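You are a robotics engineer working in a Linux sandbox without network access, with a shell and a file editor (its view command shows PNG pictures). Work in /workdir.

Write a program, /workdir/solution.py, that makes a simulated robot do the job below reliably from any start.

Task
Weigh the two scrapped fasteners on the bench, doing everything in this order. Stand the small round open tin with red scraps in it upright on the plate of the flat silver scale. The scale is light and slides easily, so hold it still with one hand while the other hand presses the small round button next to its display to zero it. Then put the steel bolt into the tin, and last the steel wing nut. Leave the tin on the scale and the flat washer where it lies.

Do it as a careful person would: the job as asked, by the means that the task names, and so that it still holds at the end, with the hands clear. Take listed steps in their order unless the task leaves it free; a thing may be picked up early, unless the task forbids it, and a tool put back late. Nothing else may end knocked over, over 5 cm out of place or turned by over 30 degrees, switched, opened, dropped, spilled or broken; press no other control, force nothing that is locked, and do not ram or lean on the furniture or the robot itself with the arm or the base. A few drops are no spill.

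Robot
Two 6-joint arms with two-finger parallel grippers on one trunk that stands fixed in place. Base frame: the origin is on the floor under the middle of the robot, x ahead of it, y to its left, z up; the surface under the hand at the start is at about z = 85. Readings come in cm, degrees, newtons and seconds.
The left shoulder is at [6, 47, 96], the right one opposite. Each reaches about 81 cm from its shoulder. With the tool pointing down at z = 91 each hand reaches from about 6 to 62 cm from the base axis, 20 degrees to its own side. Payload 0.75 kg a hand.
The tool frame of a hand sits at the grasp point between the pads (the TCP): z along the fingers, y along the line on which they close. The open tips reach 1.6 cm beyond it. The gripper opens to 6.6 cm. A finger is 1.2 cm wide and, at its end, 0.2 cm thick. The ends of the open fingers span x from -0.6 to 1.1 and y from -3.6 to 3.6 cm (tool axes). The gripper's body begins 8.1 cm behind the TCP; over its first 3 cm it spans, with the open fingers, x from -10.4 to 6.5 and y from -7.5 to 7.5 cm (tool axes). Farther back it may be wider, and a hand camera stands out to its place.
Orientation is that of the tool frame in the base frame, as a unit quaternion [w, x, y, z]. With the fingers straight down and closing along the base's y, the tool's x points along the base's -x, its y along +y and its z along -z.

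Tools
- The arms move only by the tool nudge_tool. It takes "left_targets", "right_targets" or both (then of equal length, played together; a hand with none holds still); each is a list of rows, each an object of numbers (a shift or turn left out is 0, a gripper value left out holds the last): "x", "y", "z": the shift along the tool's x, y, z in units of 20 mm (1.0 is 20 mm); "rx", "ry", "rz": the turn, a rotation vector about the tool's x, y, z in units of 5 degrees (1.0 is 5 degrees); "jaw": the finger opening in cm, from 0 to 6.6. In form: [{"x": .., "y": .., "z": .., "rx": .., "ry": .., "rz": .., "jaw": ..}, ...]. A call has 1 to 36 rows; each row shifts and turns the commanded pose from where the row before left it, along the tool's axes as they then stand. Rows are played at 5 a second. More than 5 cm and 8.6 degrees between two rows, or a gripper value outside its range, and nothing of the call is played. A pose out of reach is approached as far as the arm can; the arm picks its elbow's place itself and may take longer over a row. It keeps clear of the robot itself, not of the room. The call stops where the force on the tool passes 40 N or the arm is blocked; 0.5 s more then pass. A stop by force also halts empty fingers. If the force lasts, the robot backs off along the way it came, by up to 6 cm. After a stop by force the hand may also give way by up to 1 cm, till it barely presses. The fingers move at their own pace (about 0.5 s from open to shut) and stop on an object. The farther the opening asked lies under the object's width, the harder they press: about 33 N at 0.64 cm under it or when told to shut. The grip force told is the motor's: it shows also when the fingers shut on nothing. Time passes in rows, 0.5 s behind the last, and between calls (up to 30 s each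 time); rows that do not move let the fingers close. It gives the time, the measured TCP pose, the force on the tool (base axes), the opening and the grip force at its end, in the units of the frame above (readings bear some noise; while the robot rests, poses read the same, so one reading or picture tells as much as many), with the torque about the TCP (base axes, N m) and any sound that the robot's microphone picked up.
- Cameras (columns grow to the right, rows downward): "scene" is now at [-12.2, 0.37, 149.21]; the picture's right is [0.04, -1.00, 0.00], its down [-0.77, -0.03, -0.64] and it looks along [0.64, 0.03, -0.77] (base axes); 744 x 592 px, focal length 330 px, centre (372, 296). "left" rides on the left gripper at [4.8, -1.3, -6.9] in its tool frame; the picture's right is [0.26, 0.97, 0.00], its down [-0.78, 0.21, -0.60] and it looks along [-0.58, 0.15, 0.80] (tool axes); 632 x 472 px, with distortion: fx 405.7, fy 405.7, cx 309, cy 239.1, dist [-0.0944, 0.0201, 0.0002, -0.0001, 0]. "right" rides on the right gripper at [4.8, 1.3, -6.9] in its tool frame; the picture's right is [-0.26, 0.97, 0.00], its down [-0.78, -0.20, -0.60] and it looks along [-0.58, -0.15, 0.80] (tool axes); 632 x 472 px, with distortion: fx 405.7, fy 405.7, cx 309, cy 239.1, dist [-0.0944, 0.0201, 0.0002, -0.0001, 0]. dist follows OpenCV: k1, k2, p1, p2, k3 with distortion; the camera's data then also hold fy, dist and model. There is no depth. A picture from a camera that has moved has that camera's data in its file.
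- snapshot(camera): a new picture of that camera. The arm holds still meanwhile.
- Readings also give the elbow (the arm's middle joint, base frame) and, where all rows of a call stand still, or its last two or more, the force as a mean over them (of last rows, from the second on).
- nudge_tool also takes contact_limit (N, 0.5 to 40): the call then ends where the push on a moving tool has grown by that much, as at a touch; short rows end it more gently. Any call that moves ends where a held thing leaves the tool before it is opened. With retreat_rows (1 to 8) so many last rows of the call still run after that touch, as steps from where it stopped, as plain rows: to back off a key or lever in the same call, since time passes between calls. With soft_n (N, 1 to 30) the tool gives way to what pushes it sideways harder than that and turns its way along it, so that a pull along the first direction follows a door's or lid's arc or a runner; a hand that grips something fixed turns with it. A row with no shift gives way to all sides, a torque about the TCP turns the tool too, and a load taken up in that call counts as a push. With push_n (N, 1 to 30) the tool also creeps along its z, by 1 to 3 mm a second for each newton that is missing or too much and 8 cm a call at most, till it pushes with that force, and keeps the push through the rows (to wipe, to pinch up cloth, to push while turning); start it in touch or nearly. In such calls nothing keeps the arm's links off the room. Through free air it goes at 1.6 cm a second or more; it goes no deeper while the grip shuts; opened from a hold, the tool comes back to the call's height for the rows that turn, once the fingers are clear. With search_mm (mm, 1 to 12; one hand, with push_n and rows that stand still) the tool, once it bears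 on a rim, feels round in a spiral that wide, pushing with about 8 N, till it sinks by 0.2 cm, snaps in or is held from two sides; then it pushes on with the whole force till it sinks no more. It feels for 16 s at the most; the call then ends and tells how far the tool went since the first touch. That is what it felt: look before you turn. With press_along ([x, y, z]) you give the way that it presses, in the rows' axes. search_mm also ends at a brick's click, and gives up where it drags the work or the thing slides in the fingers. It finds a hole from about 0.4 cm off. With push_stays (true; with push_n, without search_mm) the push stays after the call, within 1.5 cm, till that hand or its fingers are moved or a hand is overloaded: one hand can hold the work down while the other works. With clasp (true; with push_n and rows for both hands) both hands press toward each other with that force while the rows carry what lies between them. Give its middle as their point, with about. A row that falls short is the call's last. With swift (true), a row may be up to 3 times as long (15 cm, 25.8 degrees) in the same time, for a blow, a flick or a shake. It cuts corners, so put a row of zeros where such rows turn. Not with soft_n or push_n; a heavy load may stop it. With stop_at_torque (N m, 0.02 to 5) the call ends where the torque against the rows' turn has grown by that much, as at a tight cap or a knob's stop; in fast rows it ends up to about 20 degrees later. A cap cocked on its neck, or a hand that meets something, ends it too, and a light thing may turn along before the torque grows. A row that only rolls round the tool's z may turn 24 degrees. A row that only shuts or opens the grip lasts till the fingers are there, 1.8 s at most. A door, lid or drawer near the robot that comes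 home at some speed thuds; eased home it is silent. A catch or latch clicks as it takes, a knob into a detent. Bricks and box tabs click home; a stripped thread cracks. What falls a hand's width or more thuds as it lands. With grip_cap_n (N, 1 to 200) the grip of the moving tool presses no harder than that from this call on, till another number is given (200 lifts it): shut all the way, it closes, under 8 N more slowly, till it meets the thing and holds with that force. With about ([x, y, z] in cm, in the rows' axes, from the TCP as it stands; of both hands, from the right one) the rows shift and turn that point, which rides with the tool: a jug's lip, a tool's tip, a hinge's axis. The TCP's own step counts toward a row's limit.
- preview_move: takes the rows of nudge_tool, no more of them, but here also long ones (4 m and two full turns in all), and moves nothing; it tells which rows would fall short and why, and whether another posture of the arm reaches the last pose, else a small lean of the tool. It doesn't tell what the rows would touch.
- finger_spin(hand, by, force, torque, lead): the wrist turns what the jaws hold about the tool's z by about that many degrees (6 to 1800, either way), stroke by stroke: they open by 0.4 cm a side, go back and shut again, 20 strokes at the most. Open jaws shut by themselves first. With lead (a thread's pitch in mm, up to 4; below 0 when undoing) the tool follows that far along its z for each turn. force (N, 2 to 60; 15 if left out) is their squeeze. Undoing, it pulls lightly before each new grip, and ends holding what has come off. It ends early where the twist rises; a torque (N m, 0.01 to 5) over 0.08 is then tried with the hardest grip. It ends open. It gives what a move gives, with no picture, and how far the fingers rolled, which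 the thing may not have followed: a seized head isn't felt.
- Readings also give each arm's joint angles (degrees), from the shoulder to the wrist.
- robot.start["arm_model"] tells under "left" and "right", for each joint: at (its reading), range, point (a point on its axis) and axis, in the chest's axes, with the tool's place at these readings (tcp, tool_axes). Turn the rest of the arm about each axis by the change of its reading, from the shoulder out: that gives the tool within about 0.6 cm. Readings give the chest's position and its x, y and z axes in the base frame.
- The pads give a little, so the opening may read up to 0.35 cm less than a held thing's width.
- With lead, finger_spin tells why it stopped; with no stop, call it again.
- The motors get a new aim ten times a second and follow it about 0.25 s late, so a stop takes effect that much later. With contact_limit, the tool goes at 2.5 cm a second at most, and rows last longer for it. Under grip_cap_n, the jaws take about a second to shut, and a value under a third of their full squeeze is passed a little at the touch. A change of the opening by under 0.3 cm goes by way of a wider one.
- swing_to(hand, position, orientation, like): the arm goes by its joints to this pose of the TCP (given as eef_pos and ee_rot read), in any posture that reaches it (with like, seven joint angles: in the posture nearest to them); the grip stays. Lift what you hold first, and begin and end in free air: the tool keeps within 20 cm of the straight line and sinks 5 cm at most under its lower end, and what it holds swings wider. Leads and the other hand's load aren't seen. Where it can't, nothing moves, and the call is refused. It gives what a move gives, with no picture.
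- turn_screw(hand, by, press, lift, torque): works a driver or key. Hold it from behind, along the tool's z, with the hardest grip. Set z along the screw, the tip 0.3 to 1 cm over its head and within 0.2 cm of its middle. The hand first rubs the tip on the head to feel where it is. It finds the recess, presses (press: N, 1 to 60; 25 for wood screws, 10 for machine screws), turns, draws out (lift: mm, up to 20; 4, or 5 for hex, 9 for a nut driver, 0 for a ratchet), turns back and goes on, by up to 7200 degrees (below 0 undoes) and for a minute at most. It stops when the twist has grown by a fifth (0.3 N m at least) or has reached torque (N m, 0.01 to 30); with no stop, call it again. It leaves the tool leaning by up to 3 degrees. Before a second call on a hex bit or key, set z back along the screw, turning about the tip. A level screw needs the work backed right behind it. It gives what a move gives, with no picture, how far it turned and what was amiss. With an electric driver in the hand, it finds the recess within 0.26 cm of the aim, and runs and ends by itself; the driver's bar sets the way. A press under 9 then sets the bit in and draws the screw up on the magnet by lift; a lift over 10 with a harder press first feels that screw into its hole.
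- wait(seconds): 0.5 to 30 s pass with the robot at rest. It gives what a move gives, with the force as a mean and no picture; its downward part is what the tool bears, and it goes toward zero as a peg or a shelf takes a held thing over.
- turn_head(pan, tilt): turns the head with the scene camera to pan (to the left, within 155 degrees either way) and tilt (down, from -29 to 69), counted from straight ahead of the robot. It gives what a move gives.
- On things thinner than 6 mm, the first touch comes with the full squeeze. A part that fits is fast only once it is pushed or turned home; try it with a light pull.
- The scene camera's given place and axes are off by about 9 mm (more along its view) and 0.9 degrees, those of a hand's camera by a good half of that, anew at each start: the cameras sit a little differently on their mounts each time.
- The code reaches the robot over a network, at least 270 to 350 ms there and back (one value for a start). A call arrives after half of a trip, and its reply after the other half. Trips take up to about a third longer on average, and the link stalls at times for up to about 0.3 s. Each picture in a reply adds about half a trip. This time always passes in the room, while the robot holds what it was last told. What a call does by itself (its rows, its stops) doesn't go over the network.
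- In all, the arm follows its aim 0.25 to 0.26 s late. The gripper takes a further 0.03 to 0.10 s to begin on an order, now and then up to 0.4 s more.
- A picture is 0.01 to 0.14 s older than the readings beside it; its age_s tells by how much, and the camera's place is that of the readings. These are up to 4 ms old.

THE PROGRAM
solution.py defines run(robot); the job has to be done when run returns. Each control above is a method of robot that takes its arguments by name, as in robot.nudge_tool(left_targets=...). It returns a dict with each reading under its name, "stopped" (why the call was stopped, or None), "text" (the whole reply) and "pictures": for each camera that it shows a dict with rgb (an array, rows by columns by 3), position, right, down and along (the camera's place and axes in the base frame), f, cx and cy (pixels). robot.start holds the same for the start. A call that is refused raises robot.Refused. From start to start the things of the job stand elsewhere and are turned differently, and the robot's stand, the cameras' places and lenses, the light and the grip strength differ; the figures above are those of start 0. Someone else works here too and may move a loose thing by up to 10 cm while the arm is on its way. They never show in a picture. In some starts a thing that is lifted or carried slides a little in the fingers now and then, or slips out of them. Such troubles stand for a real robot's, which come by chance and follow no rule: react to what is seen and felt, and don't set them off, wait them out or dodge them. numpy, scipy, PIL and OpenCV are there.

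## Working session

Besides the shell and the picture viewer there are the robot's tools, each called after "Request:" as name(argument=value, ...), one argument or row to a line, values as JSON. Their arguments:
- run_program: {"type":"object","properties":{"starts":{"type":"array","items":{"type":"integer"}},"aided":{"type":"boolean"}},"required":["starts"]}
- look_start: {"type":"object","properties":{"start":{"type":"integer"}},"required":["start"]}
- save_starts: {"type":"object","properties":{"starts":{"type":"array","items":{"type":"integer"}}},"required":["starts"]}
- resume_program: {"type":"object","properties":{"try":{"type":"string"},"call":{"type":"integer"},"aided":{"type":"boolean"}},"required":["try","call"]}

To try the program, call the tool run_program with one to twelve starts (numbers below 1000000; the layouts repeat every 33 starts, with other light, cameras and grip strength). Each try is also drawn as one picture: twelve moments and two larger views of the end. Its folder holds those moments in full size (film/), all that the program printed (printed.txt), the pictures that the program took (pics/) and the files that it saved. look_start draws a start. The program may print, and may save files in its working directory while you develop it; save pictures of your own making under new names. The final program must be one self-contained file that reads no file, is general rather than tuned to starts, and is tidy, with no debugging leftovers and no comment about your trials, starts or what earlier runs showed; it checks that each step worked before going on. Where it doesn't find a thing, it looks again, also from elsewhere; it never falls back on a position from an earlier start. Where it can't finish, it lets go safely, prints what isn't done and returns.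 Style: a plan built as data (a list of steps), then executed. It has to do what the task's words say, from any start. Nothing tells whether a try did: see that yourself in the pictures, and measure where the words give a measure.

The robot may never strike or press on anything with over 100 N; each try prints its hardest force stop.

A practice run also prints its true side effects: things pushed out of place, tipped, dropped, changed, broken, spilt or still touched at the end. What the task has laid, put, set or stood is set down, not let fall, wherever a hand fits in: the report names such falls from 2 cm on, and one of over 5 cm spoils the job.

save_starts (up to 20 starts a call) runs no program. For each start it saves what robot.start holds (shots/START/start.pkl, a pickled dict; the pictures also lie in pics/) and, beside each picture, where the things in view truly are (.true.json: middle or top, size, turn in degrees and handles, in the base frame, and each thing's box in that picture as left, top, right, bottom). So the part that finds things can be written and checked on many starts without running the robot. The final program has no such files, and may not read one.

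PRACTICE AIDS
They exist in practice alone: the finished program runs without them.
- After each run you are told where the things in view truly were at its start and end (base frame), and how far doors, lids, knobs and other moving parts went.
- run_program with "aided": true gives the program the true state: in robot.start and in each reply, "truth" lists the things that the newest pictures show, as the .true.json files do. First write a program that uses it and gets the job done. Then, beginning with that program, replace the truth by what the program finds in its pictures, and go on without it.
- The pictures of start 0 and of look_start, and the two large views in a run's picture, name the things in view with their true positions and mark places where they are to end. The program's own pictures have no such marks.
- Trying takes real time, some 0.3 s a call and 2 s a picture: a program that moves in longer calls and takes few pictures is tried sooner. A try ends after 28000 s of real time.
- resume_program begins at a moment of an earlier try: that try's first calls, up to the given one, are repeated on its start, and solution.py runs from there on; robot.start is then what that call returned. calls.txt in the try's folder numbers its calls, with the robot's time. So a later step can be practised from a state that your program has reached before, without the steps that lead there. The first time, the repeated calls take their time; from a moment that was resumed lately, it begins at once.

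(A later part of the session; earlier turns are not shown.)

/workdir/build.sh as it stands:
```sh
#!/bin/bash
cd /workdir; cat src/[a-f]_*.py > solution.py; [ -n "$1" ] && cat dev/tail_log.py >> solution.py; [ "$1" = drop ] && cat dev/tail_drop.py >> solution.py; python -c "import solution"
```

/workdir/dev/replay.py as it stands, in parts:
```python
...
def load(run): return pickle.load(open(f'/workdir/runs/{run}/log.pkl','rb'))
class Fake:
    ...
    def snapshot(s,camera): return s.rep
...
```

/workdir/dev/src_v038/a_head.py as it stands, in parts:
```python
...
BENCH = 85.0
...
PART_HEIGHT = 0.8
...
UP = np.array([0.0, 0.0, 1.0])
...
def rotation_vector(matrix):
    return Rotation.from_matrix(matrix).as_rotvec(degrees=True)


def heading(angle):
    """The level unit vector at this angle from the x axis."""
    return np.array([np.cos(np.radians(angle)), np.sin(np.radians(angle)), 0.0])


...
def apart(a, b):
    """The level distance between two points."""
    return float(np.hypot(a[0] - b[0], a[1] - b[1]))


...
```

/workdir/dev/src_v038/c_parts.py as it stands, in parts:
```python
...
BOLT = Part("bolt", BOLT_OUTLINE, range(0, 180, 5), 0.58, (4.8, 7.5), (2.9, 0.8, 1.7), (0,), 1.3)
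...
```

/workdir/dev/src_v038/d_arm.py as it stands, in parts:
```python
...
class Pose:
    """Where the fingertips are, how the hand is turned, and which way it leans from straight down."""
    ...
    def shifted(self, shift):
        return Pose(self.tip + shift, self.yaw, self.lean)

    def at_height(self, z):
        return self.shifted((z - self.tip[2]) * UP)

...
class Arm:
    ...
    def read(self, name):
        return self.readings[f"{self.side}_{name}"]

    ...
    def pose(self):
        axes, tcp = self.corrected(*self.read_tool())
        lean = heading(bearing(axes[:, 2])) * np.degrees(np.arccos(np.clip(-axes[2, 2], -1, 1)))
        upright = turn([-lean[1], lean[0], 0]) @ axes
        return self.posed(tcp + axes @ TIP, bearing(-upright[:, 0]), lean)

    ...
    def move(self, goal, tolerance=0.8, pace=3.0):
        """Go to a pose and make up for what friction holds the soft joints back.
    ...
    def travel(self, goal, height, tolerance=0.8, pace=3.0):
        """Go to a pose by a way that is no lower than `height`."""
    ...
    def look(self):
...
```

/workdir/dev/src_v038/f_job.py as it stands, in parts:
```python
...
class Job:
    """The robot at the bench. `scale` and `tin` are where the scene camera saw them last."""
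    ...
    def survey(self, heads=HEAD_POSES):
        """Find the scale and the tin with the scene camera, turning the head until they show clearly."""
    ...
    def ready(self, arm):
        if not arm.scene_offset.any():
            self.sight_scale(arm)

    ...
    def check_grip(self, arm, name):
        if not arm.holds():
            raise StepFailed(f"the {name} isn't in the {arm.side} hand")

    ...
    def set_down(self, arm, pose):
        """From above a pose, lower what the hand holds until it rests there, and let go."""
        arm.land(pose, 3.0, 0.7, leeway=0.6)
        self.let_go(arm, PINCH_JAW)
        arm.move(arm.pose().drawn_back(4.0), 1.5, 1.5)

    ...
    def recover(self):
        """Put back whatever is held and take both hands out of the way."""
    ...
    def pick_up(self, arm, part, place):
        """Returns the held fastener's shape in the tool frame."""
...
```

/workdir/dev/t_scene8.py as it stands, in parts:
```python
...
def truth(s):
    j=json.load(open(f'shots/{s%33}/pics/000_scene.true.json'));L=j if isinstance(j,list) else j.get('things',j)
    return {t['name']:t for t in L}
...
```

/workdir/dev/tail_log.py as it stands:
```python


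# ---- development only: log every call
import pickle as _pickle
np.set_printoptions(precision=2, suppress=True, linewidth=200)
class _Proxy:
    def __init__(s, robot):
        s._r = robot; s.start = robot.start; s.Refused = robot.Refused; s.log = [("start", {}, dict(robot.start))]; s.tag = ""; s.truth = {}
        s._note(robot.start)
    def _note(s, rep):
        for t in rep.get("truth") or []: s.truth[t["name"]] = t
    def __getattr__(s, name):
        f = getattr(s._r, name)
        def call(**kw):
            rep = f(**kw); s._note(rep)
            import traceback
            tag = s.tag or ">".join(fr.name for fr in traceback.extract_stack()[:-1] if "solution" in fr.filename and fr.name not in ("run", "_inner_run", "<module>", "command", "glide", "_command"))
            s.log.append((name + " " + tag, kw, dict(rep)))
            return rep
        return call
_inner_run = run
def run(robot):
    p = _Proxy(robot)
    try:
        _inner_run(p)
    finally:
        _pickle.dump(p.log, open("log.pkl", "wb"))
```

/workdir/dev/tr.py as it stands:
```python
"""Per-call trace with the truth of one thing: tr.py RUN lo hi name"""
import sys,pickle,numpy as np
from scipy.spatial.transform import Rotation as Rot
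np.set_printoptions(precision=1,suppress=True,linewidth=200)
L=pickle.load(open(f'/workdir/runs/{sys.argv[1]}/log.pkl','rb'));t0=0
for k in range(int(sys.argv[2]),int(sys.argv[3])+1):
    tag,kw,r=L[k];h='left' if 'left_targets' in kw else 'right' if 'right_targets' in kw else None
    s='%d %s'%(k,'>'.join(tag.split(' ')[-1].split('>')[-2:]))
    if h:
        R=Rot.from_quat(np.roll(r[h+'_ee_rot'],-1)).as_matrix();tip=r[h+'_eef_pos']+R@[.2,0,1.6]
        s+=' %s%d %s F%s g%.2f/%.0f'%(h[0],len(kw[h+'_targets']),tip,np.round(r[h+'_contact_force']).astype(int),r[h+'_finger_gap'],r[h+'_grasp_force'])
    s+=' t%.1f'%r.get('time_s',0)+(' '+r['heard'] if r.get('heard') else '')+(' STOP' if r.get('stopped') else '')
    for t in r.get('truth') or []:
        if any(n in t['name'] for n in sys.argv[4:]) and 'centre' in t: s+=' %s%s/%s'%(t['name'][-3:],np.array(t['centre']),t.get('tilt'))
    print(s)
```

```bash
cd /workdir && cat > solution.py <<'E'
import numpy as np
def run(robot):
    s=robot.start
    for k in ('time_s','right_eef_pos','right_ee_rot','right_finger_gap','right_grasp_force','right_contact_force','stopped','heard'): print(k,s.get(k))
    r=robot.snapshot(camera='right')
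    for t in r.get('truth') or []:
        if t['name']=='bolt': print(t)
E
python dev/tr.py 039_start1022 84 112 bolt
```

```text
84 scale_views>look t0.0 olt[ 32.1 -34.3  85.9]/0
85 travel>move r11 [ 26.  -49.6 107.5] F[-1  0 -9] g6.60/0 t162.1 olt[ 32.1 -34.3  85.9]/0
86 survey>scene_view t0.0 olt[ 32.1 -34.3  85.9]/0
87 travel>move r6 [ 29.  -36.4  99.2] F[1 0 6] g6.60/0 t165.6 olt[ 32.1 -34.3  85.9]/0
88 travel>move r1 [ 29.2 -35.9  97. ] F[2 0 6] g6.60/0 t166.6 olt[ 32.1 -34.3  85.9]/0
89 sight_part>look t0.0 olt[ 32.1 -34.3  85.9]/0
90 pick_up>set_jaw r1 [ 29.1 -35.7  96.8] F[-2 -2  4] g3.80/0 t169.0 olt[ 32.1 -34.3  85.9]/0
91 travel>move r1 [ 28.7 -35.9  97.7] F[ 0 -1 -9] g3.80/0 t170.0 olt[ 32.1 -34.3  85.9]/0
92 travel>move r1 [ 29.2 -35.8  98.8] F[ 4  1 -6] g3.80/0 t171.2 olt[ 32.1 -34.3  85.9]/0
93 travel>move r5 [ 32.3 -34.7  99.6] F[-11  -5  -6] g3.80/0 t173.0 olt[ 32.1 -34.3  85.9]/0
94 travel>move r4 [ 33.2 -34.5  90.5] F[2 2 7] g3.80/0 t174.6 olt[ 32.1 -34.3  85.9]/0
95 travel>move r1 [ 32.6 -34.7  89.7] F[ 2 -1  7] g3.80/0 t175.6 olt[ 32.1 -34.3  85.9]/0
96 sight_part>look t0.0 olt[ 32.1 -34.3  85.9]/0
97 land>move r2 [ 32.4 -34.7  86.9] F[2 0 8] g3.80/0 t177.7 olt[ 32.1 -34.3  85.9]/0
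98 land>lower r2 [ 32.4 -34.6  85.5] F[3 1 7] g3.80/0 t178.9 olt[ 32.1 -34.3  85.9]/0
99 land>touch_down r6 [ 32.5 -34.6  85. ] F[ 3  1 18] g3.83/1 t181.0 olt[ 32.1 -34.3  85.9]/0
100 land>touch_down r6 [ 32.4 -34.7  85. ] F[ 0  1 14] g3.81/0 t183.0 olt[ 32.1 -34.3  85.9]/0
101 grip>set_jaw r1 [ 32.4 -35.2  85. ] F[1 0 4] g0.85/31 t184.2 STOP olt[ 32.  -35.   85.9]/13
102 grip>set_jaw r1 [ 32.4 -35.2  85. ] F[-2  2  1] g0.85/28 t185.2 olt[ 32.  -34.9  85.9]/1
103 pick_up>move r2 [ 31.9 -35.4  87.1] F[  0  -1 -11] g0.85/28 t186.4 olt[ 31.5 -35.1  88. ]/2
104 travel>move r7 [ 31.6 -35.3  99.2] F[ 0 -1 -9] g0.85/28 t188.7 olt[ 31.1 -34.9 100.2]/2
105 travel>move r15 [ 36.7  -8.  100. ] F[-12 -16  -8] g0.85/28 t192.5 olt[ 36.2  -8.4 100.8]/9
106 travel>move r3 [37.4 -7.5 96.2] F[2 4 7] g0.85/28 t193.9 olt[36.9 -7.9 97. ]/10
107 sight_tin>look t0.0 olt[36.9 -7.9 96.9]/10
108 insert>move r1 [37.3 -7.6 95.5] F[-1  1  4] g0.85/28 t196.4 olt[36.8 -8.  96.3]/9
109 insert>lower r2 [37.3 -7.8 93.8] F[-4 -6  0] g0.85/28 t197.6 olt[36.9 -8.1 94.6]/7
110 insert>lower r2 [37.2 -7.8 92. ] F[ -8 -12  -2] g0.85/28 t198.8 olt[36.7 -8.2 92.9]/5
111 insert>lower r2 [37.  -7.9 90.2] F[-12 -16  -3] g0.85/28 t200.2 olt[36.6 -8.2 91.1]/3
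112 insert>lower r2 [37.2 -7.6 88.6] F[-12 -17  -2] g0.85/28 t201.5 olt[36.8 -7.9 89.5]/3
```

Request:
resume_program(
  try="038_start1022",
  call=98,
  aided=true,
)

```text
start 1022: the program ran to its end; ended at 177 s after 1 calls; force stops 0; side effects: nut dish bolt8 is still touched; picture: runs/040_start1022/film.png
truly, at the start (base frame, cm): scrap tin middle [27.3, 23.6, 88.5], turned -103.0 degrees; check scale pan top [37.6, -9.7, 86.8], turned -56.0 degrees; check scale middle [36.1, -10.7, 85.9], turned -56.0 degrees; check scale tare button middle [32.0, -20.1, 86.9], slid to -0.0 (shut 0.0, open 0.2); bolt middle [32.1, -34.3, 85.9], turned 169.0 degrees; wing nut middle [45.5, -38.0, 86.0], turned -45.0 degrees; dark tray middle [61.5, 53.0, 87.5], turned -89.0 degrees; used post cap middle [27.3, 23.6, 86.0], turned -103.0 degrees; used post cap middle [29.1, 22.6, 86.0], turned -103.0 degrees; washer middle [27.0, 7.9, 85.1], turned -90.0 degrees
truly, at the end (base frame, cm): scrap tin middle [36.9, -8.3, 90.3], turned -122.0 degrees; check scale middle [36.1, -10.7, 85.9], turned -56.0 degrees; check scale tare button middle [32.0, -20.1, 86.9], slid to -0.0 (shut 0.0, open 0.2); bolt middle [34.2, -43.1, 85.9], turned -174.0 degrees; wing nut middle [45.5, -38.0, 86.0], turned -45.0 degrees; used post cap middle [38.3, -9.9, 87.8], turned -122.0 degrees; dark tray middle [61.5, 53.0, 87.5], turned -89.0 degrees
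truly, parts that move: check scale tare button slides from 0 (shut) to 2 (open) mm: -0 at the start, -0 to 2 on the way, -0 at the end; right bench drawer slides from 0 (shut) to 380 (open) mm: 0 at the start, 0 to 0 on the way, 0 at the end; STOP key slides from 0 (shut) to 5 (open) mm: -0 at the start, -0 to -0 on the way, -0 at the end; START key slides from 0 (shut) to 5 (open) mm: -0 at the start, -0 to -0 on the way, -0 at the end
time_s 176.3
right_eef_pos [34.59, -43.19, 86.59]
right_ee_rot [0.007, -0.087, 0.996, -0.013]
right_finger_gap 0.85
right_grasp_force 31.1
right_contact_force [-0.3, -3.4, 13.4]
stopped None
heard None
{'name': 'bolt', 'centre': [34.2, -43.1, 85.9], 'size': [5.8, 2.0, 1.7], 'yaw': -174.0, 'tilt': 8, 'foot_top_z': [84.9, 86.9]}
```

Request:
resume_program(
  try="038_start1022",
  call=122,
  aided=true,
)

```text
start 1022: the program ran to its end; ended at 210 s after 1 calls; force stops 0; side effects: none; picture: runs/041_start1022/film.png
truly, at the start (base frame, cm): scrap tin middle [27.3, 23.6, 88.5], turned -103.0 degrees; check scale pan top [37.6, -9.7, 86.8], turned -56.0 degrees; check scale middle [36.1, -10.7, 85.9], turned -56.0 degrees; check scale tare button middle [32.0, -20.1, 86.9], slid to -0.0 (shut 0.0, open 0.2); bolt middle [32.1, -34.3, 85.9], turned 169.0 degrees; wing nut middle [45.5, -38.0, 86.0], turned -45.0 degrees; dark tray middle [61.5, 53.0, 87.5], turned -89.0 degrees; used post cap middle [27.3, 23.6, 86.0], turned -103.0 degrees; used post cap middle [29.1, 22.6, 86.0], turned -103.0 degrees; washer middle [27.0, 7.9, 85.1], turned -90.0 degrees
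truly, at the end (base frame, cm): scrap tin middle [36.9, -8.3, 90.3], turned -122.0 degrees; check scale middle [36.1, -10.7, 85.9], turned -56.0 degrees; check scale tare button middle [32.0, -20.1, 86.9], slid to -0.0 (shut 0.0, open 0.2); bolt middle [28.7, -26.5, 85.9], turned 110.0 degrees; wing nut middle [45.5, -38.0, 86.0], turned -45.0 degrees; used post cap middle [38.3, -9.9, 87.8], turned -122.0 degrees; dark tray middle [61.5, 53.0, 87.5], turned -89.0 degrees
truly, parts that move: check scale tare button slides from 0 (shut) to 2 (open) mm: -0 at the start, -0 to -0 on the way, -0 at the end
time_s 209.1
right_eef_pos [33.32, -40.6, 98.45]
right_ee_rot [-0.001, -0.266, 0.964, -0.011]
right_finger_gap 0.0
right_grasp_force 24.5
right_contact_force [0.1, -0.1, -9.3]
stopped None
heard None
{'name': 'bolt', 'centre': [28.7, -26.5, 85.9], 'size': [5.8, 2.0, 1.7], 'yaw': 110.0, 'tilt': 0, 'foot_top_z': [85.0, 86.7]}
```

```bash
cd /workdir && cat > dev/exp_slip.py <<'E'
import numpy as np
CAP=200
def run(robot):
    def show(tag,r):
        s=robot.snapshot(camera='scene'); s2=robot.snapshot(camera='right')
        b=[t for t in (s.get('truth') or [])+(s2.get('truth') or []) if t['name']=='bolt']
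        print(tag,r['time_s'],r['right_eef_pos'],r['right_finger_gap'],r['right_grasp_force'],r.get('heard'),(r.get('stopped') or '')[:60],[(t['centre'],t['yaw'],t['tilt']) for t in b[:1]])
    show('start',robot.start)
    show('grip',robot.nudge_tool(right_targets=[{'jaw':0}],grip_cap_n=CAP))
    show('lift',robot.nudge_tool(right_targets=[{'z':-0.5}]*3))
    show('lift2',robot.nudge_tool(right_targets=[{'z':-0.9}]*7))
    show('wait',robot.wait(seconds=1))
E
cp dev/exp_slip.py solution.py; sed -n 112,128p runs/038_start1022/calls.txt
```

```text
112 194.7 s nudge_tool
113 196.1 s nudge_tool
114 197.7 s nudge_tool
115 198.7 s nudge_tool
116 199.0 s snapshot
117 200.7 s nudge_tool
118 201.9 s nudge_tool
119 204.0 s nudge_tool
120 206.0 s nudge_tool
121 207.2 s nudge_tool
122 208.7 s nudge_tool
123 209.9 s nudge_tool
124 212.0 s nudge_tool
125 213.1 s nudge_tool
126 215.1 s nudge_tool
127 216.5 s nudge_tool
128 216.9 s snapshot
```

Request:
resume_program(
  try="038_start1022",
  call=119,
  aided=true,
)

```text
start 1022: the program ran to its end; ended at 216 s after 14 calls; force stops 0; side effects: nut dish bolt8 on the floor; nut dish bolt8 was dropped, not set down; picture: runs/042_start1022/film.png
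truly, at the start (base frame, cm): scrap tin middle [27.3, 23.6, 88.5], turned -103.0 degrees; check scale pan top [37.6, -9.7, 86.8], turned -56.0 degrees; check scale middle [36.1, -10.7, 85.9], turned -56.0 degrees; check scale tare button middle [32.0, -20.1, 86.9], slid to -0.0 (shut 0.0, open 0.2); bolt middle [32.1, -34.3, 85.9], turned 169.0 degrees; wing nut middle [45.5, -38.0, 86.0], turned -45.0 degrees; dark tray middle [61.5, 53.0, 87.5], turned -89.0 degrees; used post cap middle [27.3, 23.6, 86.0], turned -103.0 degrees; used post cap middle [29.1, 22.6, 86.0], turned -103.0 degrees; washer middle [27.0, 7.9, 85.1], turned -90.0 degrees
truly, at the end (base frame, cm): scrap tin middle [36.9, -8.3, 90.3], turned -122.0 degrees; check scale pan top [37.6, -9.7, 86.8], turned -56.0 degrees; check scale middle [36.1, -10.7, 85.9], turned -56.0 degrees; check scale tare button middle [32.0, -20.1, 86.9], slid to -0.0 (shut 0.0, open 0.2); wing nut middle [45.5, -38.0, 86.0], turned -45.0 degrees; used post cap middle [38.3, -9.9, 87.8], turned -122.0 degrees; dark tray middle [61.5, 53.0, 87.5], turned -89.0 degrees
truly, parts that move: check scale tare button slides from 0 (shut) to 2 (open) mm: -0 at the start, -0 to -0 on the way, -0 at the end
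start 204.5 [33.79, -40.47, 97.51] 3.8 0.0 None  [([-9.8, -114.4, 0.9], 78.0, 0)]
grip 206.7 [33.76, -40.47, 97.44] 0.0 24.0 None  []
lift 209.0 [33.35, -40.59, 99.23] 0.0 23.8 None  []
lift2 212.2 [33.03, -40.49, 112.39] 0.0 24.2 None  []
wait 215.0 [33.02, -40.47, 112.53] 0.0 24.0 None  []
```

```bash
cd /workdir && cat > dev/exp_slip.py <<'E'
import numpy as np
CAP=200
def run(robot):
    def show(tag,r):
        b=[t for t in (r.get('truth') or []) if t['name']=='bolt']
        print(tag,r['time_s'],r['right_eef_pos'],r['right_finger_gap'],r['right_grasp_force'],r.get('heard'),(r.get('stopped') or '')[:60],[(t['centre'],t['yaw'],t['tilt']) for t in b[:1]])
    show('start',robot.start)
    show('grip',robot.nudge_tool(right_targets=[{'jaw':0}],grip_cap_n=CAP))
    show('lift',robot.nudge_tool(right_targets=[{'z':-0.5}]*3))
    show('lift2',robot.nudge_tool(right_targets=[{'z':-0.9}]*7))
    show('wait',robot.wait(seconds=1))
    robot.snapshot(camera='right');robot.snapshot(camera='scene')
E
cp dev/exp_slip.py solution.py
```

```text
(no output)
```

Request:
resume_program(
  try="038_start1022",
  call=97,
  aided=true,
)

```text
start 1022: the program ran to its end; ended at 183 s after 6 calls; force stops 0; side effects: none; picture: runs/043_start1022/film.png
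truly, at the start (base frame, cm): scrap tin middle [27.3, 23.6, 88.5], turned -103.0 degrees; check scale pan top [37.6, -9.7, 86.8], turned -56.0 degrees; check scale middle [36.1, -10.7, 85.9], turned -56.0 degrees; check scale tare button middle [32.0, -20.1, 86.9], slid to -0.0 (shut 0.0, open 0.2); bolt middle [32.1, -34.3, 85.9], turned 169.0 degrees; wing nut middle [45.5, -38.0, 86.0], turned -45.0 degrees; dark tray middle [61.5, 53.0, 87.5], turned -89.0 degrees; used post cap middle [27.3, 23.6, 86.0], turned -103.0 degrees; used post cap middle [29.1, 22.6, 86.0], turned -103.0 degrees; washer middle [27.0, 7.9, 85.1], turned -90.0 degrees
truly, at the end (base frame, cm): scrap tin middle [36.9, -8.3, 90.3], turned -122.0 degrees; check scale middle [36.1, -10.7, 85.9], turned -56.0 degrees; check scale tare button middle [32.0, -20.1, 86.9], slid to -0.0 (shut 0.0, open 0.2); bolt middle [32.6, -44.3, 85.6], turned -172.0 degrees; wing nut middle [45.5, -38.0, 86.0], turned -45.0 degrees; used post cap middle [38.3, -9.9, 87.8], turned -122.0 degrees; dark tray middle [61.5, 53.0, 87.5], turned -89.0 degrees
truly, parts that move: check scale tare button slides from 0 (shut) to 2 (open) mm: -0 at the start, -0 to 2 on the way, -0 at the end; right bench drawer slides from 0 (shut) to 380 (open) mm: 0 at the start, 0 to 0 on the way, 0 at the end; STOP key slides from 0 (shut) to 5 (open) mm: -0 at the start, -0 to -0 on the way, -0 at the end; START key slides from 0 (shut) to 5 (open) mm: -0 at the start, -0 to -0 on the way, -0 at the end
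start 175.0 [34.5, -42.85, 86.6] 3.78 0.0 None  [([34.1, -42.6, 85.9], -175.0, 0)]
grip 176.3 [34.59, -43.19, 86.6] 0.85 30.0 None  [([34.2, -43.1, 85.9], -174.0, 8)]
lift 177.7 [33.71, -42.98, 88.1] 0.85 31.1 None  [([33.3, -42.9, 87.4], -174.0, 8)]
lift2 179.9 [34.2, -42.74, 97.85] 0.0 24.3 None stopped in row 7 (right hand): the held thing left the tool; [([32.6, -44.3, 85.6], -172.0, 119)]
wait 181.7 [34.18, -42.75, 97.75] 0.0 24.3 None  [([32.6, -44.3, 85.6], -172.0, 119)]
```

```bash
cd /workdir && for f in dev/tail_shuttle.py dev/tail_shuttle3.py dev/shuttle.py; do echo "## $f"; cat $f; done; grep -l "left the tool\|isn't in the" runs/*/printed.txt | wc -l; grep -H "left the tool\|isn't in the" runs/*/printed.txt | cut -c1-150
```

```text
## dev/tail_shuttle.py

# ---- development only: carry the tin to and fro with different squeezes
def _shuttle(robot):
    global TIN_SQUEEZE
    job = Job(robot); job.survey(); home = job.tin.copy()
    arm, goal = job.plan_tin_move()
    for i in range(8):
        TIN_SQUEEZE = SQUEEZES[i % len(SQUEEZES)]
        try:
            job.carry_tin(arm, goal if i % 2 == 0 else home)
        except StepFailed as e:
            print(i, e); job.recover()
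        job.survey()
_inner_run = _shuttle
## dev/tail_shuttle3.py

# ---- development only: lift and set down the tin many times, to see what a slide does to it
def _shuttle(robot):
    global TIN_SQUEEZE
    job = Job(robot); job.survey(); home = job.tin.copy()
    arm, goal = job.plan_tin_move()
    down = Job.set_down
    def slow_down(self, arm, pose):
        arm.command([{"x": 0.9}] * 4 + [{"x": -0.9}] * 4 + [{"x": 0.9}] * 4 + [{"x": -0.9}] * 4)
        down(self, arm, pose)
    Job.set_down = slow_down
    for i in range(20):
        TIN_SQUEEZE = SQUEEZES[i % len(SQUEEZES)]
        try:
            job.carry_tin(arm, home)
        except StepFailed as e:
            print(i, str(e)[:90]); job.recover(); job.survey()
_inner_run = _shuttle
## dev/shuttle.py
import sys,pickle,numpy as np
from scipy.spatial.transform import Rotation as Rot
np.set_printoptions(precision=1,suppress=True,linewidth=200)
for run in sys.argv[1:]:
    L=pickle.load(open(f'{run}/log.pkl','rb'));prev=None;print(run);n=0;T0=0
    for k,(tag,kw,r) in enumerate(L):
        t=tag.split(' ')[-1].split('>');h='left' if 'left_targets' in kw else 'right' if 'right_targets' in kw else None
        if not h: continue
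        T=r.get('truth') or [];tin=[x for x in T if x['name']=='scrap tin'];caps=[x for x in T if 'post cap' in x['name']]
        if not tin: continue
        R=Rot.from_quat(np.roll(r[h+'_ee_rot'],-1)).as_matrix();tip=r[h+'_eef_pos']+R@[.2,0,1.6];c=np.array(tin[0]['centre'])
        row=dict(k=k,rel=c[2]-tip[2],tilt=tin[0].get('tilt',0),gap=r[h+'_finger_gap'],F=r[h+'_grasp_force'],d=np.array([float(np.linalg.norm((np.array(x['centre'])-c)[:2])) for x in caps]),ct=[x.get('tilt') for x in caps],z=c[2],t=r['time_s'])
        if 'grip' in t: prev=row;cap=kw.get('grip_cap_n');n+=1;tg=row['t']
        elif prev is not None:
            if 'let_go' in t: prev=None;continue
            T0+=row['t']-prev['t']
            mv=np.abs(row['d']-prev['d']).max() if len(row['d'])==len(prev['d']) and len(row['d']) else 0
            if (row['rel']-prev['rel']<-.8 and row['z']>89) or mv>.35 or row['gap']<.05 or abs(row['F']-prev['F'])>4:
                print('  k%d cap %s +%.0fs drel %.1f tilt %d gap %.2f F %.0f moved %.1f %s'%(k,cap,row['t']-tg,row['rel']-prev['rel'],row['tilt'],row['gap'],row['F'],mv,row['ct']))
            prev=row if row['gap']>.05 else None
    print('  carries',n,'held s %.0f'%T0)
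25
runs/010_start81/printed.txt:Trying to put the wing nut into the tin: the wing nut isn't in the right hand
runs/014_start193/printed.txt:Trying to put the bolt into the tin: the right arm was stopped: stopped in row 1 (right hand): the held thing left the t
runs/018_start198/printed.txt:Trying to put the bolt into the tin: the bolt isn't in the right hand
runs/018_start198/printed.txt:Trying to put the wing nut into the tin: the wing nut isn't in the right hand
runs/018_start200/printed.txt:Trying to put the bolt into the tin: the bolt isn't in the right hand
runs/018_start200/printed.txt:Trying to put the bolt into the tin: the bolt isn't in the right hand
runs/018_start200/printed.txt:Trying to put the bolt into the tin: the bolt isn't in the right hand
runs/018_start208/printed.txt:Trying to put the bolt into the tin: the bolt isn't in the right hand
runs/018_start208/printed.txt:Trying to put the wing nut into the tin: the wing nut isn't in the right hand
runs/019_start200/printed.txt:Trying to put the bolt into the tin: the bolt isn't in the right hand
runs/019_start202/printed.txt:Trying to put the bolt into the tin: the bolt isn't in the left hand
runs/019_start202/printed.txt:Trying to put the wing nut into the tin: the wing nut isn't in the left hand
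runs/019_start213/printed.txt:Trying to put the bolt into the tin: the bolt isn't in the right hand
runs/019_start219/printed.txt:Trying to put the bolt into the tin: the bolt isn't in the right hand
runs/019_start219/printed.txt:Trying to put the wing nut into the tin: the wing nut isn't in the right hand
runs/019_start228/printed.txt:Trying to put the wing nut into the tin: the wing nut isn't in the left hand
runs/020_start230/printed.txt:Trying to put the bolt into the tin: the right arm was stopped: stopped in row 6 (right hand): the held thing left the t
runs/020_start230/printed.txt:Trying to put the bolt into the tin: the right arm was stopped: stopped in row 6 (right hand): the held thing left the t
runs/022_start230/printed.txt:0 the left arm was stopped: stopped in row 1 (left hand): the held thing left the tool; the commanded pose is now the me
runs/024_start193/printed.txt:3 the left arm was stopped: stopped in row 20 (left hand): the held thing left the tool; the
runs/025_start230/printed.txt:12 the left arm was stopped: stopped in row 7 (left hand): the held thing left the tool; the 
runs/026_start254/printed.txt:Trying to put the bolt into the tin: the bolt isn't in the left hand
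runs/027_start276/printed.txt:Trying to put the bolt into the tin: the bolt isn't in the left hand
runs/027_start279/printed.txt:Trying to put the bolt into the tin: the right arm was stopped: stopped in row 6 (right hand): the held thing left the t
runs/029_start289/printed.txt:Trying to put the bolt into the tin: the right arm was stopped: stopped in row 2 (right hand): the held thing left the t
runs/030_start345/printed.txt:Trying to put the wing nut into the tin: the wing nut isn't in the right hand
runs/031_start378/printed.txt:Trying to put the wing nut into the tin: the wing nut isn't in the right hand
runs/036_start228/printed.txt:Trying to put the bolt into the tin: the bolt isn't in the left hand
runs/038_start1022/printed.txt:Trying to put the bolt into the tin: the bolt isn't in the right hand
runs/038_start1022/printed.txt:While backing off: the right arm was stopped: stopped in row 2 (right hand): the held thing left the tool; the commande
runs/038_start1022/printed.txt:Trying to put the bolt into the tin: the right arm was stopped: stopped in row 2 (right hand): the held thing left the 
runs/038_start1024/printed.txt:Trying to put the wing nut into the tin: the wing nut isn't in the right hand
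runs/038_start1029/printed.txt:Trying to put the bolt into the tin: the right arm was stopped: stopped in row 1 (right hand): the held thing left the 
runs/043_start1022/printed.txt:lift2 179.9 [34.2, -42.74, 97.85] 0.0 24.3 None stopped in row 7 (right hand): the held thing left the tool; [([32.6, -
```

```bash
cd /workdir && cat > dev/t_fall.py <<'E'
"""Where fasteners landed after leaving the fingers."""
import sys,pickle,numpy as np,os
from scipy.spatial.transform import Rotation as Rot
np.set_printoptions(precision=1,suppress=True,linewidth=200)
for run in sys.argv[1:]:
    if not os.path.exists(run+'/log.pkl'): continue
    L=pickle.load(open(f'{run}/log.pkl','rb'));held=None;n=0
    def pos(r,name):
        for t in r.get('truth') or []:
            if t['name']==name: return np.array(t['centre'])
    for k,(tag,kw,r) in enumerate(L):
        t=tag.split(' ')[-1].split('>');h='left' if 'left_targets' in kw else 'right' if 'right_targets' in kw else None
        if not h: continue
        R=Rot.from_quat(np.roll(r[h+'_ee_rot'],-1)).as_matrix();tip=r[h+'_eef_pos']+R@[.2,0,1.6];gap=r[h+'_finger_gap']
        if 'grip' in t and 'pick_up' in t:
            held=None
            for name in ('bolt','wing nut'):
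                p=pos(r,name)
                if p is not None and np.linalg.norm(p-tip)<3 and gap>.08: held=(name,h,k,r[h+'_grasp_force'],gap);last=tip;n+=1
        elif held and h==held[1]:
            if 'let_go' in t: held=None;continue
            if gap<=.08 or 'left the tool' in (r.get('stopped') or ''):
                land=None
                for _,_,r2 in L[k+1:k+14]:
                    p=pos(r2,held[0])
                    if p is not None: land=p
                print(run[5:],k,held[0],'F%.0f g%.2f'%held[3:],'from',last,'to',tip,'landed',land,None if land is None else 'off %.1f'%min(np.linalg.norm((land-last-s*(tip-last))[:2]) for s in np.linspace(0,1,21)))
                held=None
            last=tip
E
python dev/t_fall.py runs/010_start81 runs/014_start193 runs/020_start230 runs/026_start254 runs/027_start276 runs/027_start279 runs/029_start289 runs/030_start345 runs/031_start378 runs/018_start{198,200,208} runs/019_start{200,202,213,219,228}
```

```text
014_start193 102 bolt F33 g0.83 from [ 37.2 -26.8  88. ] to [ 37.1 -26.9  99.1] landed [ 42.8 -18.2  85.9] off 10.3
020_start230 94 bolt F30 g0.85 from [ 32.5 -34.7  87.9] to [ 32.6 -34.6  99.2] landed [ 29.  -31.9  85.7] off 4.5
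020_start230 115 bolt F30 g0.85 from [ 29.4 -32.1  88. ] to [ 29.4 -31.9  97.6] landed [ 26.2 -32.6  85.5] off 3.2
026_start254 103 bolt F33 g0.84 from [ 29.6 -10.7  87.3] to [ 29.3 -10.1  95.3] landed [ 32.4 -10.6  85.5] off 2.8
027_start279 106 bolt F33 g0.84 from [ 33.6 -27.7  88. ] to [ 33.9 -27.7  98.9] landed [ 31.8 -24.9  85.6] off 3.3
029_start289 122 bolt F24 g0.86 from [ 24.  -14.7  85.9] to [ 24.1 -14.3  86.8] landed [ 23.9 -14.1  85.9] off 0.3
031_start378 135 wing nut F33 g0.41 from [ 63.8 -16.2  85.6] to [ 62.7 -16.7  85.1] landed [ 62.2 -13.   85.6] off 3.6
018_start198 90 bolt F33 g0.84 from [ 25.1 -27.5  99.4] to [ 29.7  -9.4 100.6] landed [29.6 -5.2 88.3] off 4.2
018_start198 148 wing nut F32 g1.15 from [ 49.2 -22.7  99.6] to [ 39.2 -14.2 100. ] landed [ 45.  -21.6  86. ] off 1.9
018_start200 98 bolt F26 g0.86 from [ 34.4 -30.1  99.3] to [ 37.1 -13.2 101.1] landed [ 39.8 -13.8  85.5] off 2.7
018_start208 92 bolt F33 g0.84 from [ 33.3 -35.5  99.4] to [ 35.7 -14.9 101. ] landed [ 35.2 -19.5  85.5] off 0.5
018_start208 155 wing nut F33 g1.16 from [ 49.1 -20.4 100.1] to [ 40.   -9.8 100.6] landed [39.9 -9.8 87.8] off 0.1
019_start200 100 bolt F25 g0.86 from [ 34.7 -30.2  99.4] to [ 37.3 -13.3 101.1] landed [ 43.7 -11.7  87. ] off 6.6
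019_start202 135 bolt F33 g0.83 from [ 33.7   8.2 100.1] to [35.1 10.9 99.6] landed [37.5 14.2 88. ] off 4.1
019_start202 223 wing nut F33 g1.17 from [26.6 -2.1 99.7] to [32.2  6.4 99.5] landed [32.1  6.9 87.8] off 0.5
019_start213 105 bolt F33 g0.83 from [ 35.  -32.   98.7] to [ 48.7  -8.2 100.3] landed [46.5 -7.5 87.4] off 2.4
019_start219 93 bolt F33 g0.84 from [ 33.2 -17.4  99. ] to [ 34.2  -2.5 100.3] landed [39.8 -2.1 85.8] off 5.7
019_start219 160 wing nut F33 g1.15 from [ 51.1 -18.5  99.7] to [38.9 -0.3 98.8] landed [38.9 -6.4 86. ] off 3.4
019_start228 220 wing nut F33 g1.16 from [32.5  0.6 99.4] to [40.   9.3 99.4] landed [40.1  9.6 87.8] off 0.4
```

```bash
cd /workdir && cat > dev/tail_lift.py <<'E'

# ---- development only: lift and set down the bolt many times with different squeezes
def _lifts(robot):
    global FULL_SQUEEZE
    job = Job(robot); job.survey(); arm = job.right; job.ready(arm)
    home = None; counts = {}
    for i in range(LIFTS):
        FULL_SQUEEZE = SQUEEZES[i % len(SQUEEZES)]
        try:
            b = robot.truth["bolt"]
            if b["centre"][2] < 84: print("off the bench"); break
            place = np.r_[b["centre"][:2], BENCH + PART_HEIGHT, b["yaw"]]
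            if home is None: home = place.copy(); home[0] = max(home[0], 36); home[1] = min(max(home[1], -30), job.scale[1] - 22)
            job.last_seen["bolt"] = place
            job.pick_up(arm, BOLT, place)
            g = arm.picked_at
            counts[FULL_SQUEEZE] = counts.get(FULL_SQUEEZE, 0) + 1
            landing = Pose((*home[:2], g.tip[2]), g.yaw, g.lean)
            arm.move(arm.pose().at_height(arm.carry_height), pace=2.0)
            job.check_grip(arm, "bolt")
            arm.travel(landing.shifted(4.0 * UP), arm.carry_height, 1.5, 2.0)
            job.check_grip(arm, "bolt")
            job.set_down(arm, landing)
            arm.look()
        except StepFailed as e:
            print(i, FULL_SQUEEZE, str(e)[-70:] if "stopped" not in str(e) else "left")
            try:
                robot.wait(seconds=1.5); job.recover(); job.survey()
            except StepFailed as e: print(e)
    print(counts)
_inner_run = _lifts
SQUEEZES = (200.0, 8.0); LIFTS = 24
E
./build.sh dev; cat dev/tail_lift.py >> solution.py; python -c "import solution"
```

```text
(no output)
```

Request:
run_program(
  starts=[230,1022,193,279],
  aided=true,
)

```text
start 230: the program ran to its end; ended at 920 s after 557 calls; force stops 2, the hardest at 40 N; side effects: none; picture: runs/044_start230/film.png
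truly, at the start (base frame, cm): scrap tin middle [27.3, 23.6, 88.5], turned -103.0 degrees; check scale pan top [37.6, -9.7, 86.8], turned -56.0 degrees; check scale middle [36.1, -10.7, 85.9], turned -56.0 degrees; check scale tare button middle [32.0, -20.1, 86.9], slid to -0.0 (shut 0.0, open 0.2); bolt middle [32.1, -34.3, 85.9], turned 169.0 degrees; wing nut middle [45.5, -38.0, 86.0], turned -45.0 degrees; washer middle [27.0, 7.9, 85.1], turned -90.0 degrees; used post cap middle [29.1, 22.6, 86.0], turned -103.0 degrees; used post cap middle [27.3, 23.6, 86.0], turned -103.0 degrees; used post cap middle [25.5, 24.6, 86.0], turned -103.0 degrees; right bench drawer middle [37.9, 10.0, 71.9], slid to 0.0 (shut 0.0, open 38.0)
truly, at the end (base frame, cm): scrap tin middle [27.3, 23.6, 88.5], turned -103.0 degrees; check scale pan top [37.6, -9.7, 86.8], turned -56.0 degrees; check scale middle [36.1, -10.7, 85.9], turned -56.0 degrees; check scale tare button middle [32.0, -20.1, 86.9], slid to -0.0 (shut 0.0, open 0.2); bolt middle [33.8, -34.5, 85.5], turned 148.0 degrees; wing nut middle [45.5, -38.0, 86.0], turned -45.0 degrees; used post cap middle [25.5, 24.6, 86.0], turned -103.0 degrees; used post cap middle [27.3, 23.6, 86.0], turned -103.0 degrees; used post cap middle [29.1, 22.6, 86.0], turned -103.0 degrees; dark tray middle [61.5, 53.0, 87.5], turned -88.0 degrees
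truly, parts that move: check scale tare button slides from 0 (shut) to 2 (open) mm: -0 at the start, -0 to -0 on the way, -0 at the end; right bench drawer slides from 0 (shut) to 380 (open) mm: 0 at the start, 0 to 0 on the way, 0 at the end; direction dial turns from -40 (shut) to 40 (open) degrees: 40 at the start, 40 to 40 on the way, 40 at the end; START key slides from 0 (shut) to 5 (open) mm: -0 at the start, -0 to -0 on the way, -0 at the end; lane dial turns from -135 (shut) to 135 (open) degrees: -135 at the start, -135 to -135 on the way, -135 at the end; STOP key slides from 0 (shut) to 5 (open) mm: -0 at the start, -0 to -0 on the way, -0 at the end
1 8.0 the bolt sits awry in the fingers
3 8.0 the bolt sits awry in the fingers
While backing off: the right arm was stopped: stopped in row 2 (right hand): the held thing left the tool; the commanded pose is now the measured one
5 8.0 the bolt sits awry in the fingers
7 8.0 the bolt sits awry in the fingers
While backing off: the right arm was stopped: stopped in row 2 (right hand): the held thing left the tool; the commanded pose is now the measured one
9 8.0 the bolt sits awry in the fingers
11 8.0 the bolt sits awry in the fingers
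13 8.0 the bolt sits awry in the fingers
15 8.0 the bolt sits awry in the fingers
16 200.0 the bolt isn't in the right hand
While backing off: the right arm was stopped: stopped in row 1 (right hand): the held thing left the tool; the commanded pose is now the measured one
17 8.0 the bolt sits awry in the fingers
19 8.0 the bolt sits awry in the fingers
21 8.0 the bolt sits awry in the fingers
While backing off: the right arm was stopped: stopped in row 2 (right hand): the held thing left the tool; the commanded pose is now the measured one
23 8.0 the bolt sits awry in the fingers
{200.0: 12}

start 1022: the program ran to its end; ended at 895 s after 561 calls; force stops 0; side effects: none; picture: runs/044_start1022/film.png
truly, at the start (base frame, cm): scrap tin middle [27.3, 23.6, 88.5], turned -103.0 degrees; check scale pan top [37.6, -9.7, 86.8], turned -56.0 degrees; check scale middle [36.1, -10.7, 85.9], turned -56.0 degrees; check scale tare button middle [32.0, -20.1, 86.9], slid to -0.0 (shut 0.0, open 0.2); bolt middle [32.1, -34.3, 85.9], turned 169.0 degrees; wing nut middle [45.5, -38.0, 86.0], turned -45.0 degrees; dark tray middle [61.5, 53.0, 87.5], turned -89.0 degrees; used post cap middle [27.3, 23.6, 86.0], turned -103.0 degrees; used post cap middle [29.1, 22.6, 86.0], turned -103.0 degrees; washer middle [27.0, 7.9, 85.1], turned -90.0 degrees
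truly, at the end (base frame, cm): scrap tin middle [27.3, 23.6, 88.5], turned -103.0 degrees; check scale pan top [37.6, -9.7, 86.8], turned -56.0 degrees; check scale middle [36.1, -10.7, 85.9], turned -56.0 degrees; check scale tare button middle [32.0, -20.1, 86.9], slid to -0.0 (shut 0.0, open 0.2); bolt middle [35.0, -35.6, 85.9], turned 163.0 degrees; wing nut middle [45.5, -38.0, 86.0], turned -45.0 degrees; used post cap middle [27.3, 23.6, 86.0], turned -103.0 degrees; used post cap middle [29.1, 22.6, 86.0], turned -103.0 degrees; dark tray middle [61.5, 53.0, 87.5], turned -89.0 degrees
truly, parts that move: check scale tare button slides from 0 (shut) to 2 (open) mm: -0 at the start, -0 to -0 on the way, -0 at the end; right bench drawer slides from 0 (shut) to 380 (open) mm: 0 at the start, 0 to 0 on the way, 0 at the end; direction dial turns from -40 (shut) to 40 (open) degrees: 40 at the start, 40 to 40 on the way, 40 at the end; START key slides from 0 (shut) to 5 (open) mm: -0 at the start, -0 to -0 on the way, -0 at the end; lane dial turns from -135 (shut) to 135 (open) degrees: -135 at the start, -135 to -135 on the way, -135 at the end; STOP key slides from 0 (shut) to 5 (open) mm: -0 at the start, -0 to -0 on the way, -0 at the end
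1 8.0 the bolt sits awry in the fingers
While backing off: the right arm was stopped: stopped in row 2 (right hand): the held thing left the tool; the commanded pose is now the measured one
2 200.0 left
3 8.0 the bolt sits awry in the fingers
While backing off: the right arm was stopped: stopped in row 2 (right hand): the held thing left the tool; the commanded pose is now the measured one
5 8.0 the bolt sits awry in the fingers
7 8.0 the bolt sits awry in the fingers
9 8.0 the bolt sits awry in the fingers
11 8.0 the bolt sits awry in the fingers
15 8.0 the bolt sits awry in the fingers
17 8.0 the bolt sits awry in the fingers
19 8.0 the bolt sits awry in the fingers
21 8.0 left
23 8.0 the bolt sits awry in the fingers
{200.0: 11, 8.0: 1}

start 193: the program ran to its end; ended at 876 s after 565 calls; force stops 0; side effects: none; picture: runs/044_start193/film.png
truly, at the start (base frame, cm): scrap tin middle [30.1, 34.9, 88.5], turned -34.0 degrees; check scale pan top [45.1, 3.5, 86.8], turned -109.0 degrees; check scale middle [43.4, 4.1, 85.9], turned -109.0 degrees; check scale tare button middle [33.5, 1.8, 86.9], slid to -0.0 (shut 0.0, open 0.2); bolt middle [37.1, -27.3, 85.9], turned 60.0 degrees; wing nut middle [57.5, -16.8, 86.0], turned 109.0 degrees; washer middle [32.0, 23.9, 85.1], turned -90.0 degrees; used post cap middle [30.1, 34.9, 86.0], turned -34.0 degrees; used post cap middle [31.7, 36.2, 86.0], turned -34.0 degrees; right bench drawer middle [42.9, 0.0, 71.9], slid to 0.0 (shut 0.0, open 38.0)
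truly, at the end (base frame, cm): scrap tin middle [30.1, 34.9, 88.5], turned -34.0 degrees; check scale pan top [45.1, 3.5, 86.8], turned -109.0 degrees; check scale middle [43.4, 4.1, 85.9], turned -109.0 degrees; bolt middle [37.0, -27.2, 85.9], turned 50.0 degrees; wing nut middle [57.5, -16.8, 86.0], turned 109.0 degrees; used post cap middle [31.7, 36.2, 86.0], turned -34.0 degrees; used post cap middle [30.1, 34.9, 86.0], turned -34.0 degrees; right bench drawer middle [42.9, 0.0, 71.9], slid to 0.0 (shut 0.0, open 38.0); washer middle [32.0, 23.9, 85.1], turned -90.0 degrees
truly, parts that move: check scale tare button slides from 0 (shut) to 2 (open) mm: -0 at the start, -0 to -0 on the way, -0 at the end; right bench drawer slides from 0 (shut) to 380 (open) mm: 0 at the start, 0 to 0 on the way, 0 at the end
1 8.0 the bolt sits awry in the fingers
3 8.0 the bolt sits awry in the fingers
{200.0: 12, 8.0: 10}

start 279: the program ran to its end; ended at 962 s after 570 calls; force stops 2, the hardest at 40 N; side effects: none; picture: runs/044_start279/film.png
truly, at the start (base frame, cm): scrap tin middle [44.2, 22.2, 88.5], turned 97.0 degrees; check scale pan top [53.2, -0.7, 86.8], turned -78.0 degrees; check scale middle [51.4, -1.1, 85.9], turned -78.0 degrees; check scale tare button middle [44.2, -8.3, 86.9], slid to -0.0 (shut 0.0, open 0.2); bolt middle [35.2, -31.5, 85.9], turned -177.0 degrees; wing nut middle [62.9, -15.6, 86.0], turned 123.0 degrees; washer middle [35.9, 20.0, 85.1], turned -90.0 degrees; used post cap middle [44.2, 22.2, 86.0], turned 97.0 degrees; used post cap middle [46.3, 21.9, 86.0], turned 97.0 degrees; right bench drawer middle [42.9, 5.0, 71.9], slid to 0.0 (shut 0.0, open 38.0)
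truly, at the end (base frame, cm): scrap tin middle [44.2, 22.2, 88.5], turned 97.0 degrees; check scale pan top [53.2, -0.7, 86.8], turned -78.0 degrees; check scale middle [51.4, -1.1, 85.9], turned -78.0 degrees; check scale tare button middle [44.2, -8.3, 86.9], slid to -0.0 (shut 0.0, open 0.2); bolt middle [35.9, -29.4, 85.6], turned -170.0 degrees; wing nut middle [62.9, -15.6, 86.0], turned 123.0 degrees; washer middle [35.9, 20.0, 85.1], turned -90.0 degrees; used post cap middle [44.2, 22.2, 86.0], turned 97.0 degrees; used post cap middle [46.3, 21.9, 86.0], turned 97.0 degrees
truly, parts that move: check scale tare button slides from 0 (shut) to 2 (open) mm: -0 at the start, -0 to -0 on the way, -0 at the end; right bench drawer slides from 0 (shut) to 380 (open) mm: 0 at the start, 0 to 0 on the way, 0 at the end
1 8.0 the bolt sits awry in the fingers
3 8.0 the bolt sits awry in the fingers
5 8.0 the bolt sits awry in the fingers
6 200.0 left
7 8.0 the bolt sits awry in the fingers
9 8.0 the bolt sits awry in the fingers
11 8.0 the bolt sits awry in the fingers
17 8.0 the bolt sits awry in the fingers
18 200.0 the bolt isn't in the right hand
While backing off: the right arm was stopped: stopped in row 1 (right hand): the held thing left the tool; the commanded pose is now the measured one
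19 8.0 the bolt sits awry in the fingers
21 8.0 the bolt sits awry in the fingers
23 8.0 the bolt sits awry in the fingers
{200.0: 12, 8.0: 2}
```

```bash
cd /workdir && python dev/t_fall.py runs/044_* | grep -v "g[12]\.[3-9]\|g2\.\|g3\." | cut -c1-170; python - <<'E'
import pickle
L=pickle.load(open('runs/044_start230/log.pkl','rb'))
ks=[k for k,(t,kw,r) in enumerate(L) if 'grip>' in t and kw.get('grip_cap_n')==200]
import subprocess
for k in ks:
    if any(L[j][2].get('right_finger_gap',1)<=.08 for j in range(k,k+4)):
        print(subprocess.run(f'python dev/tr.py 044_start230 {k-1} {k+7} bolt',shell=True,capture_output=True,text=True).stdout)
E
```

```text
044_start1022 60 bolt F31 g0.83 from [ 36.6 -33.   85. ] to [ 35.8 -33.4  86.4] landed [ 35.3 -33.4  85.9] off 0.5
044_start1022 507 bolt F5 g0.94 from [ 35.4 -33.2  86.5] to [ 35.6 -33.1  87. ] landed [ 35.1 -33.1  85.9] off 0.4
044_start230 387 bolt F30 g0.85 from [ 37.8 -33.9  88. ] to [ 37.6 -33.9  99.1] landed [ 35.9 -35.1  85.5] off 2.1
044_start279 162 bolt F31 g0.81 from [ 35.2 -30.5  87.1] to [ 35.6 -30.5  97.5] landed [ 33.3 -28.7  85.6] off 2.6
044_start279 448 bolt F32 g0.84 from [ 35.5 -30.3  87.9] to [ 35.8 -30.3  99.3] landed [ 32.3 -29.9  85.5] off 3.3
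383 land>touch_down r6 [ 37.9 -33.7  85. ] F[ 1  1 14] g3.89/0 t635.0 olt[ 37.1 -33.6  85.8]/60
384 grip>set_jaw r1 [ 38.  -34.1  85. ] F[ 3 -2 16] g0.85/30 t636.2 olt[ 37.1 -33.9  85.8]/64
385 pick_up>move r2 [ 37.3 -34.1  86.3] F[ -2  -1 -11] g0.85/30 t637.5 olt[ 36.4 -33.9  87.1]/63
386 pick_up>move r2 [ 37.8 -33.9  88. ] F[ -1   0 -10] g0.85/30 t638.8 olt[ 36.9 -33.7  88.9]/64
387 _lifts>move r6 [ 37.6 -33.9  99.1] F[  0  -1 -10] g0.00/24 t640.8 thud olt[ 35.9 -35.   85.6]/161
388 _lifts t643.2 olt[ 35.9 -35.1  85.5]/172
389 travel>move r8 [ 37.6 -34.   99.6] F[-2 -1  2] g0.00/24 t644.2 STOP olt[ 35.9 -35.1  85.5]/172
390 travel>move r8 [ 25.6 -50.1 107.4] F[ 5  1 -3] g0.00/24 t646.7 olt[ 35.9 -35.1  85.5]/172
391 park>set_jaw r1 [ 25.4 -50.2 107.4] F[6 2 1] g6.59/0 t648.1 olt[ 35.9 -35.1  85.5]/172
```

```bash
cd /workdir && cat > dev/tail_near.py <<'E'

# ---- development only: how near its shoulder a hand gets
def _near(robot):
    job = Job(robot); job.survey(); arm = job.right; job.ready(arm)
    print(robot.start["arm_model"]["right"]["range"])
    for az in (0, 35):
        for r in (18, 16, 14, 12):
            out = []
            for roll in (0, 50, 95, -50, -95):
                tip = arm.shoulder + r * heading(az); tip[2] = 87.5
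                goal = Pose(tip, az + roll)
                try:
                    arm.travel(goal, 93, 0.5); s = ""
                except (StepFailed, robot.Refused) as e:
                    s = str(e)[:70]
                now = arm.pose()
                out.append("%d: %.1f %.1f %.0f F%.0f %s" % (roll, apart(now.tip, tip), now.tip[2] - tip[2], np.linalg.norm(rotation_vector(now.axes.T @ goal.axes)), np.linalg.norm(arm.read("contact_force")), s))
            print(az, r, " | ".join(out), arm.read("joint angles"))
    job.recover()
_inner_run = _near
E
./build.sh dev; cat dev/tail_near.py >> solution.py; python -c "import solution"
```

```text
(no output)
```

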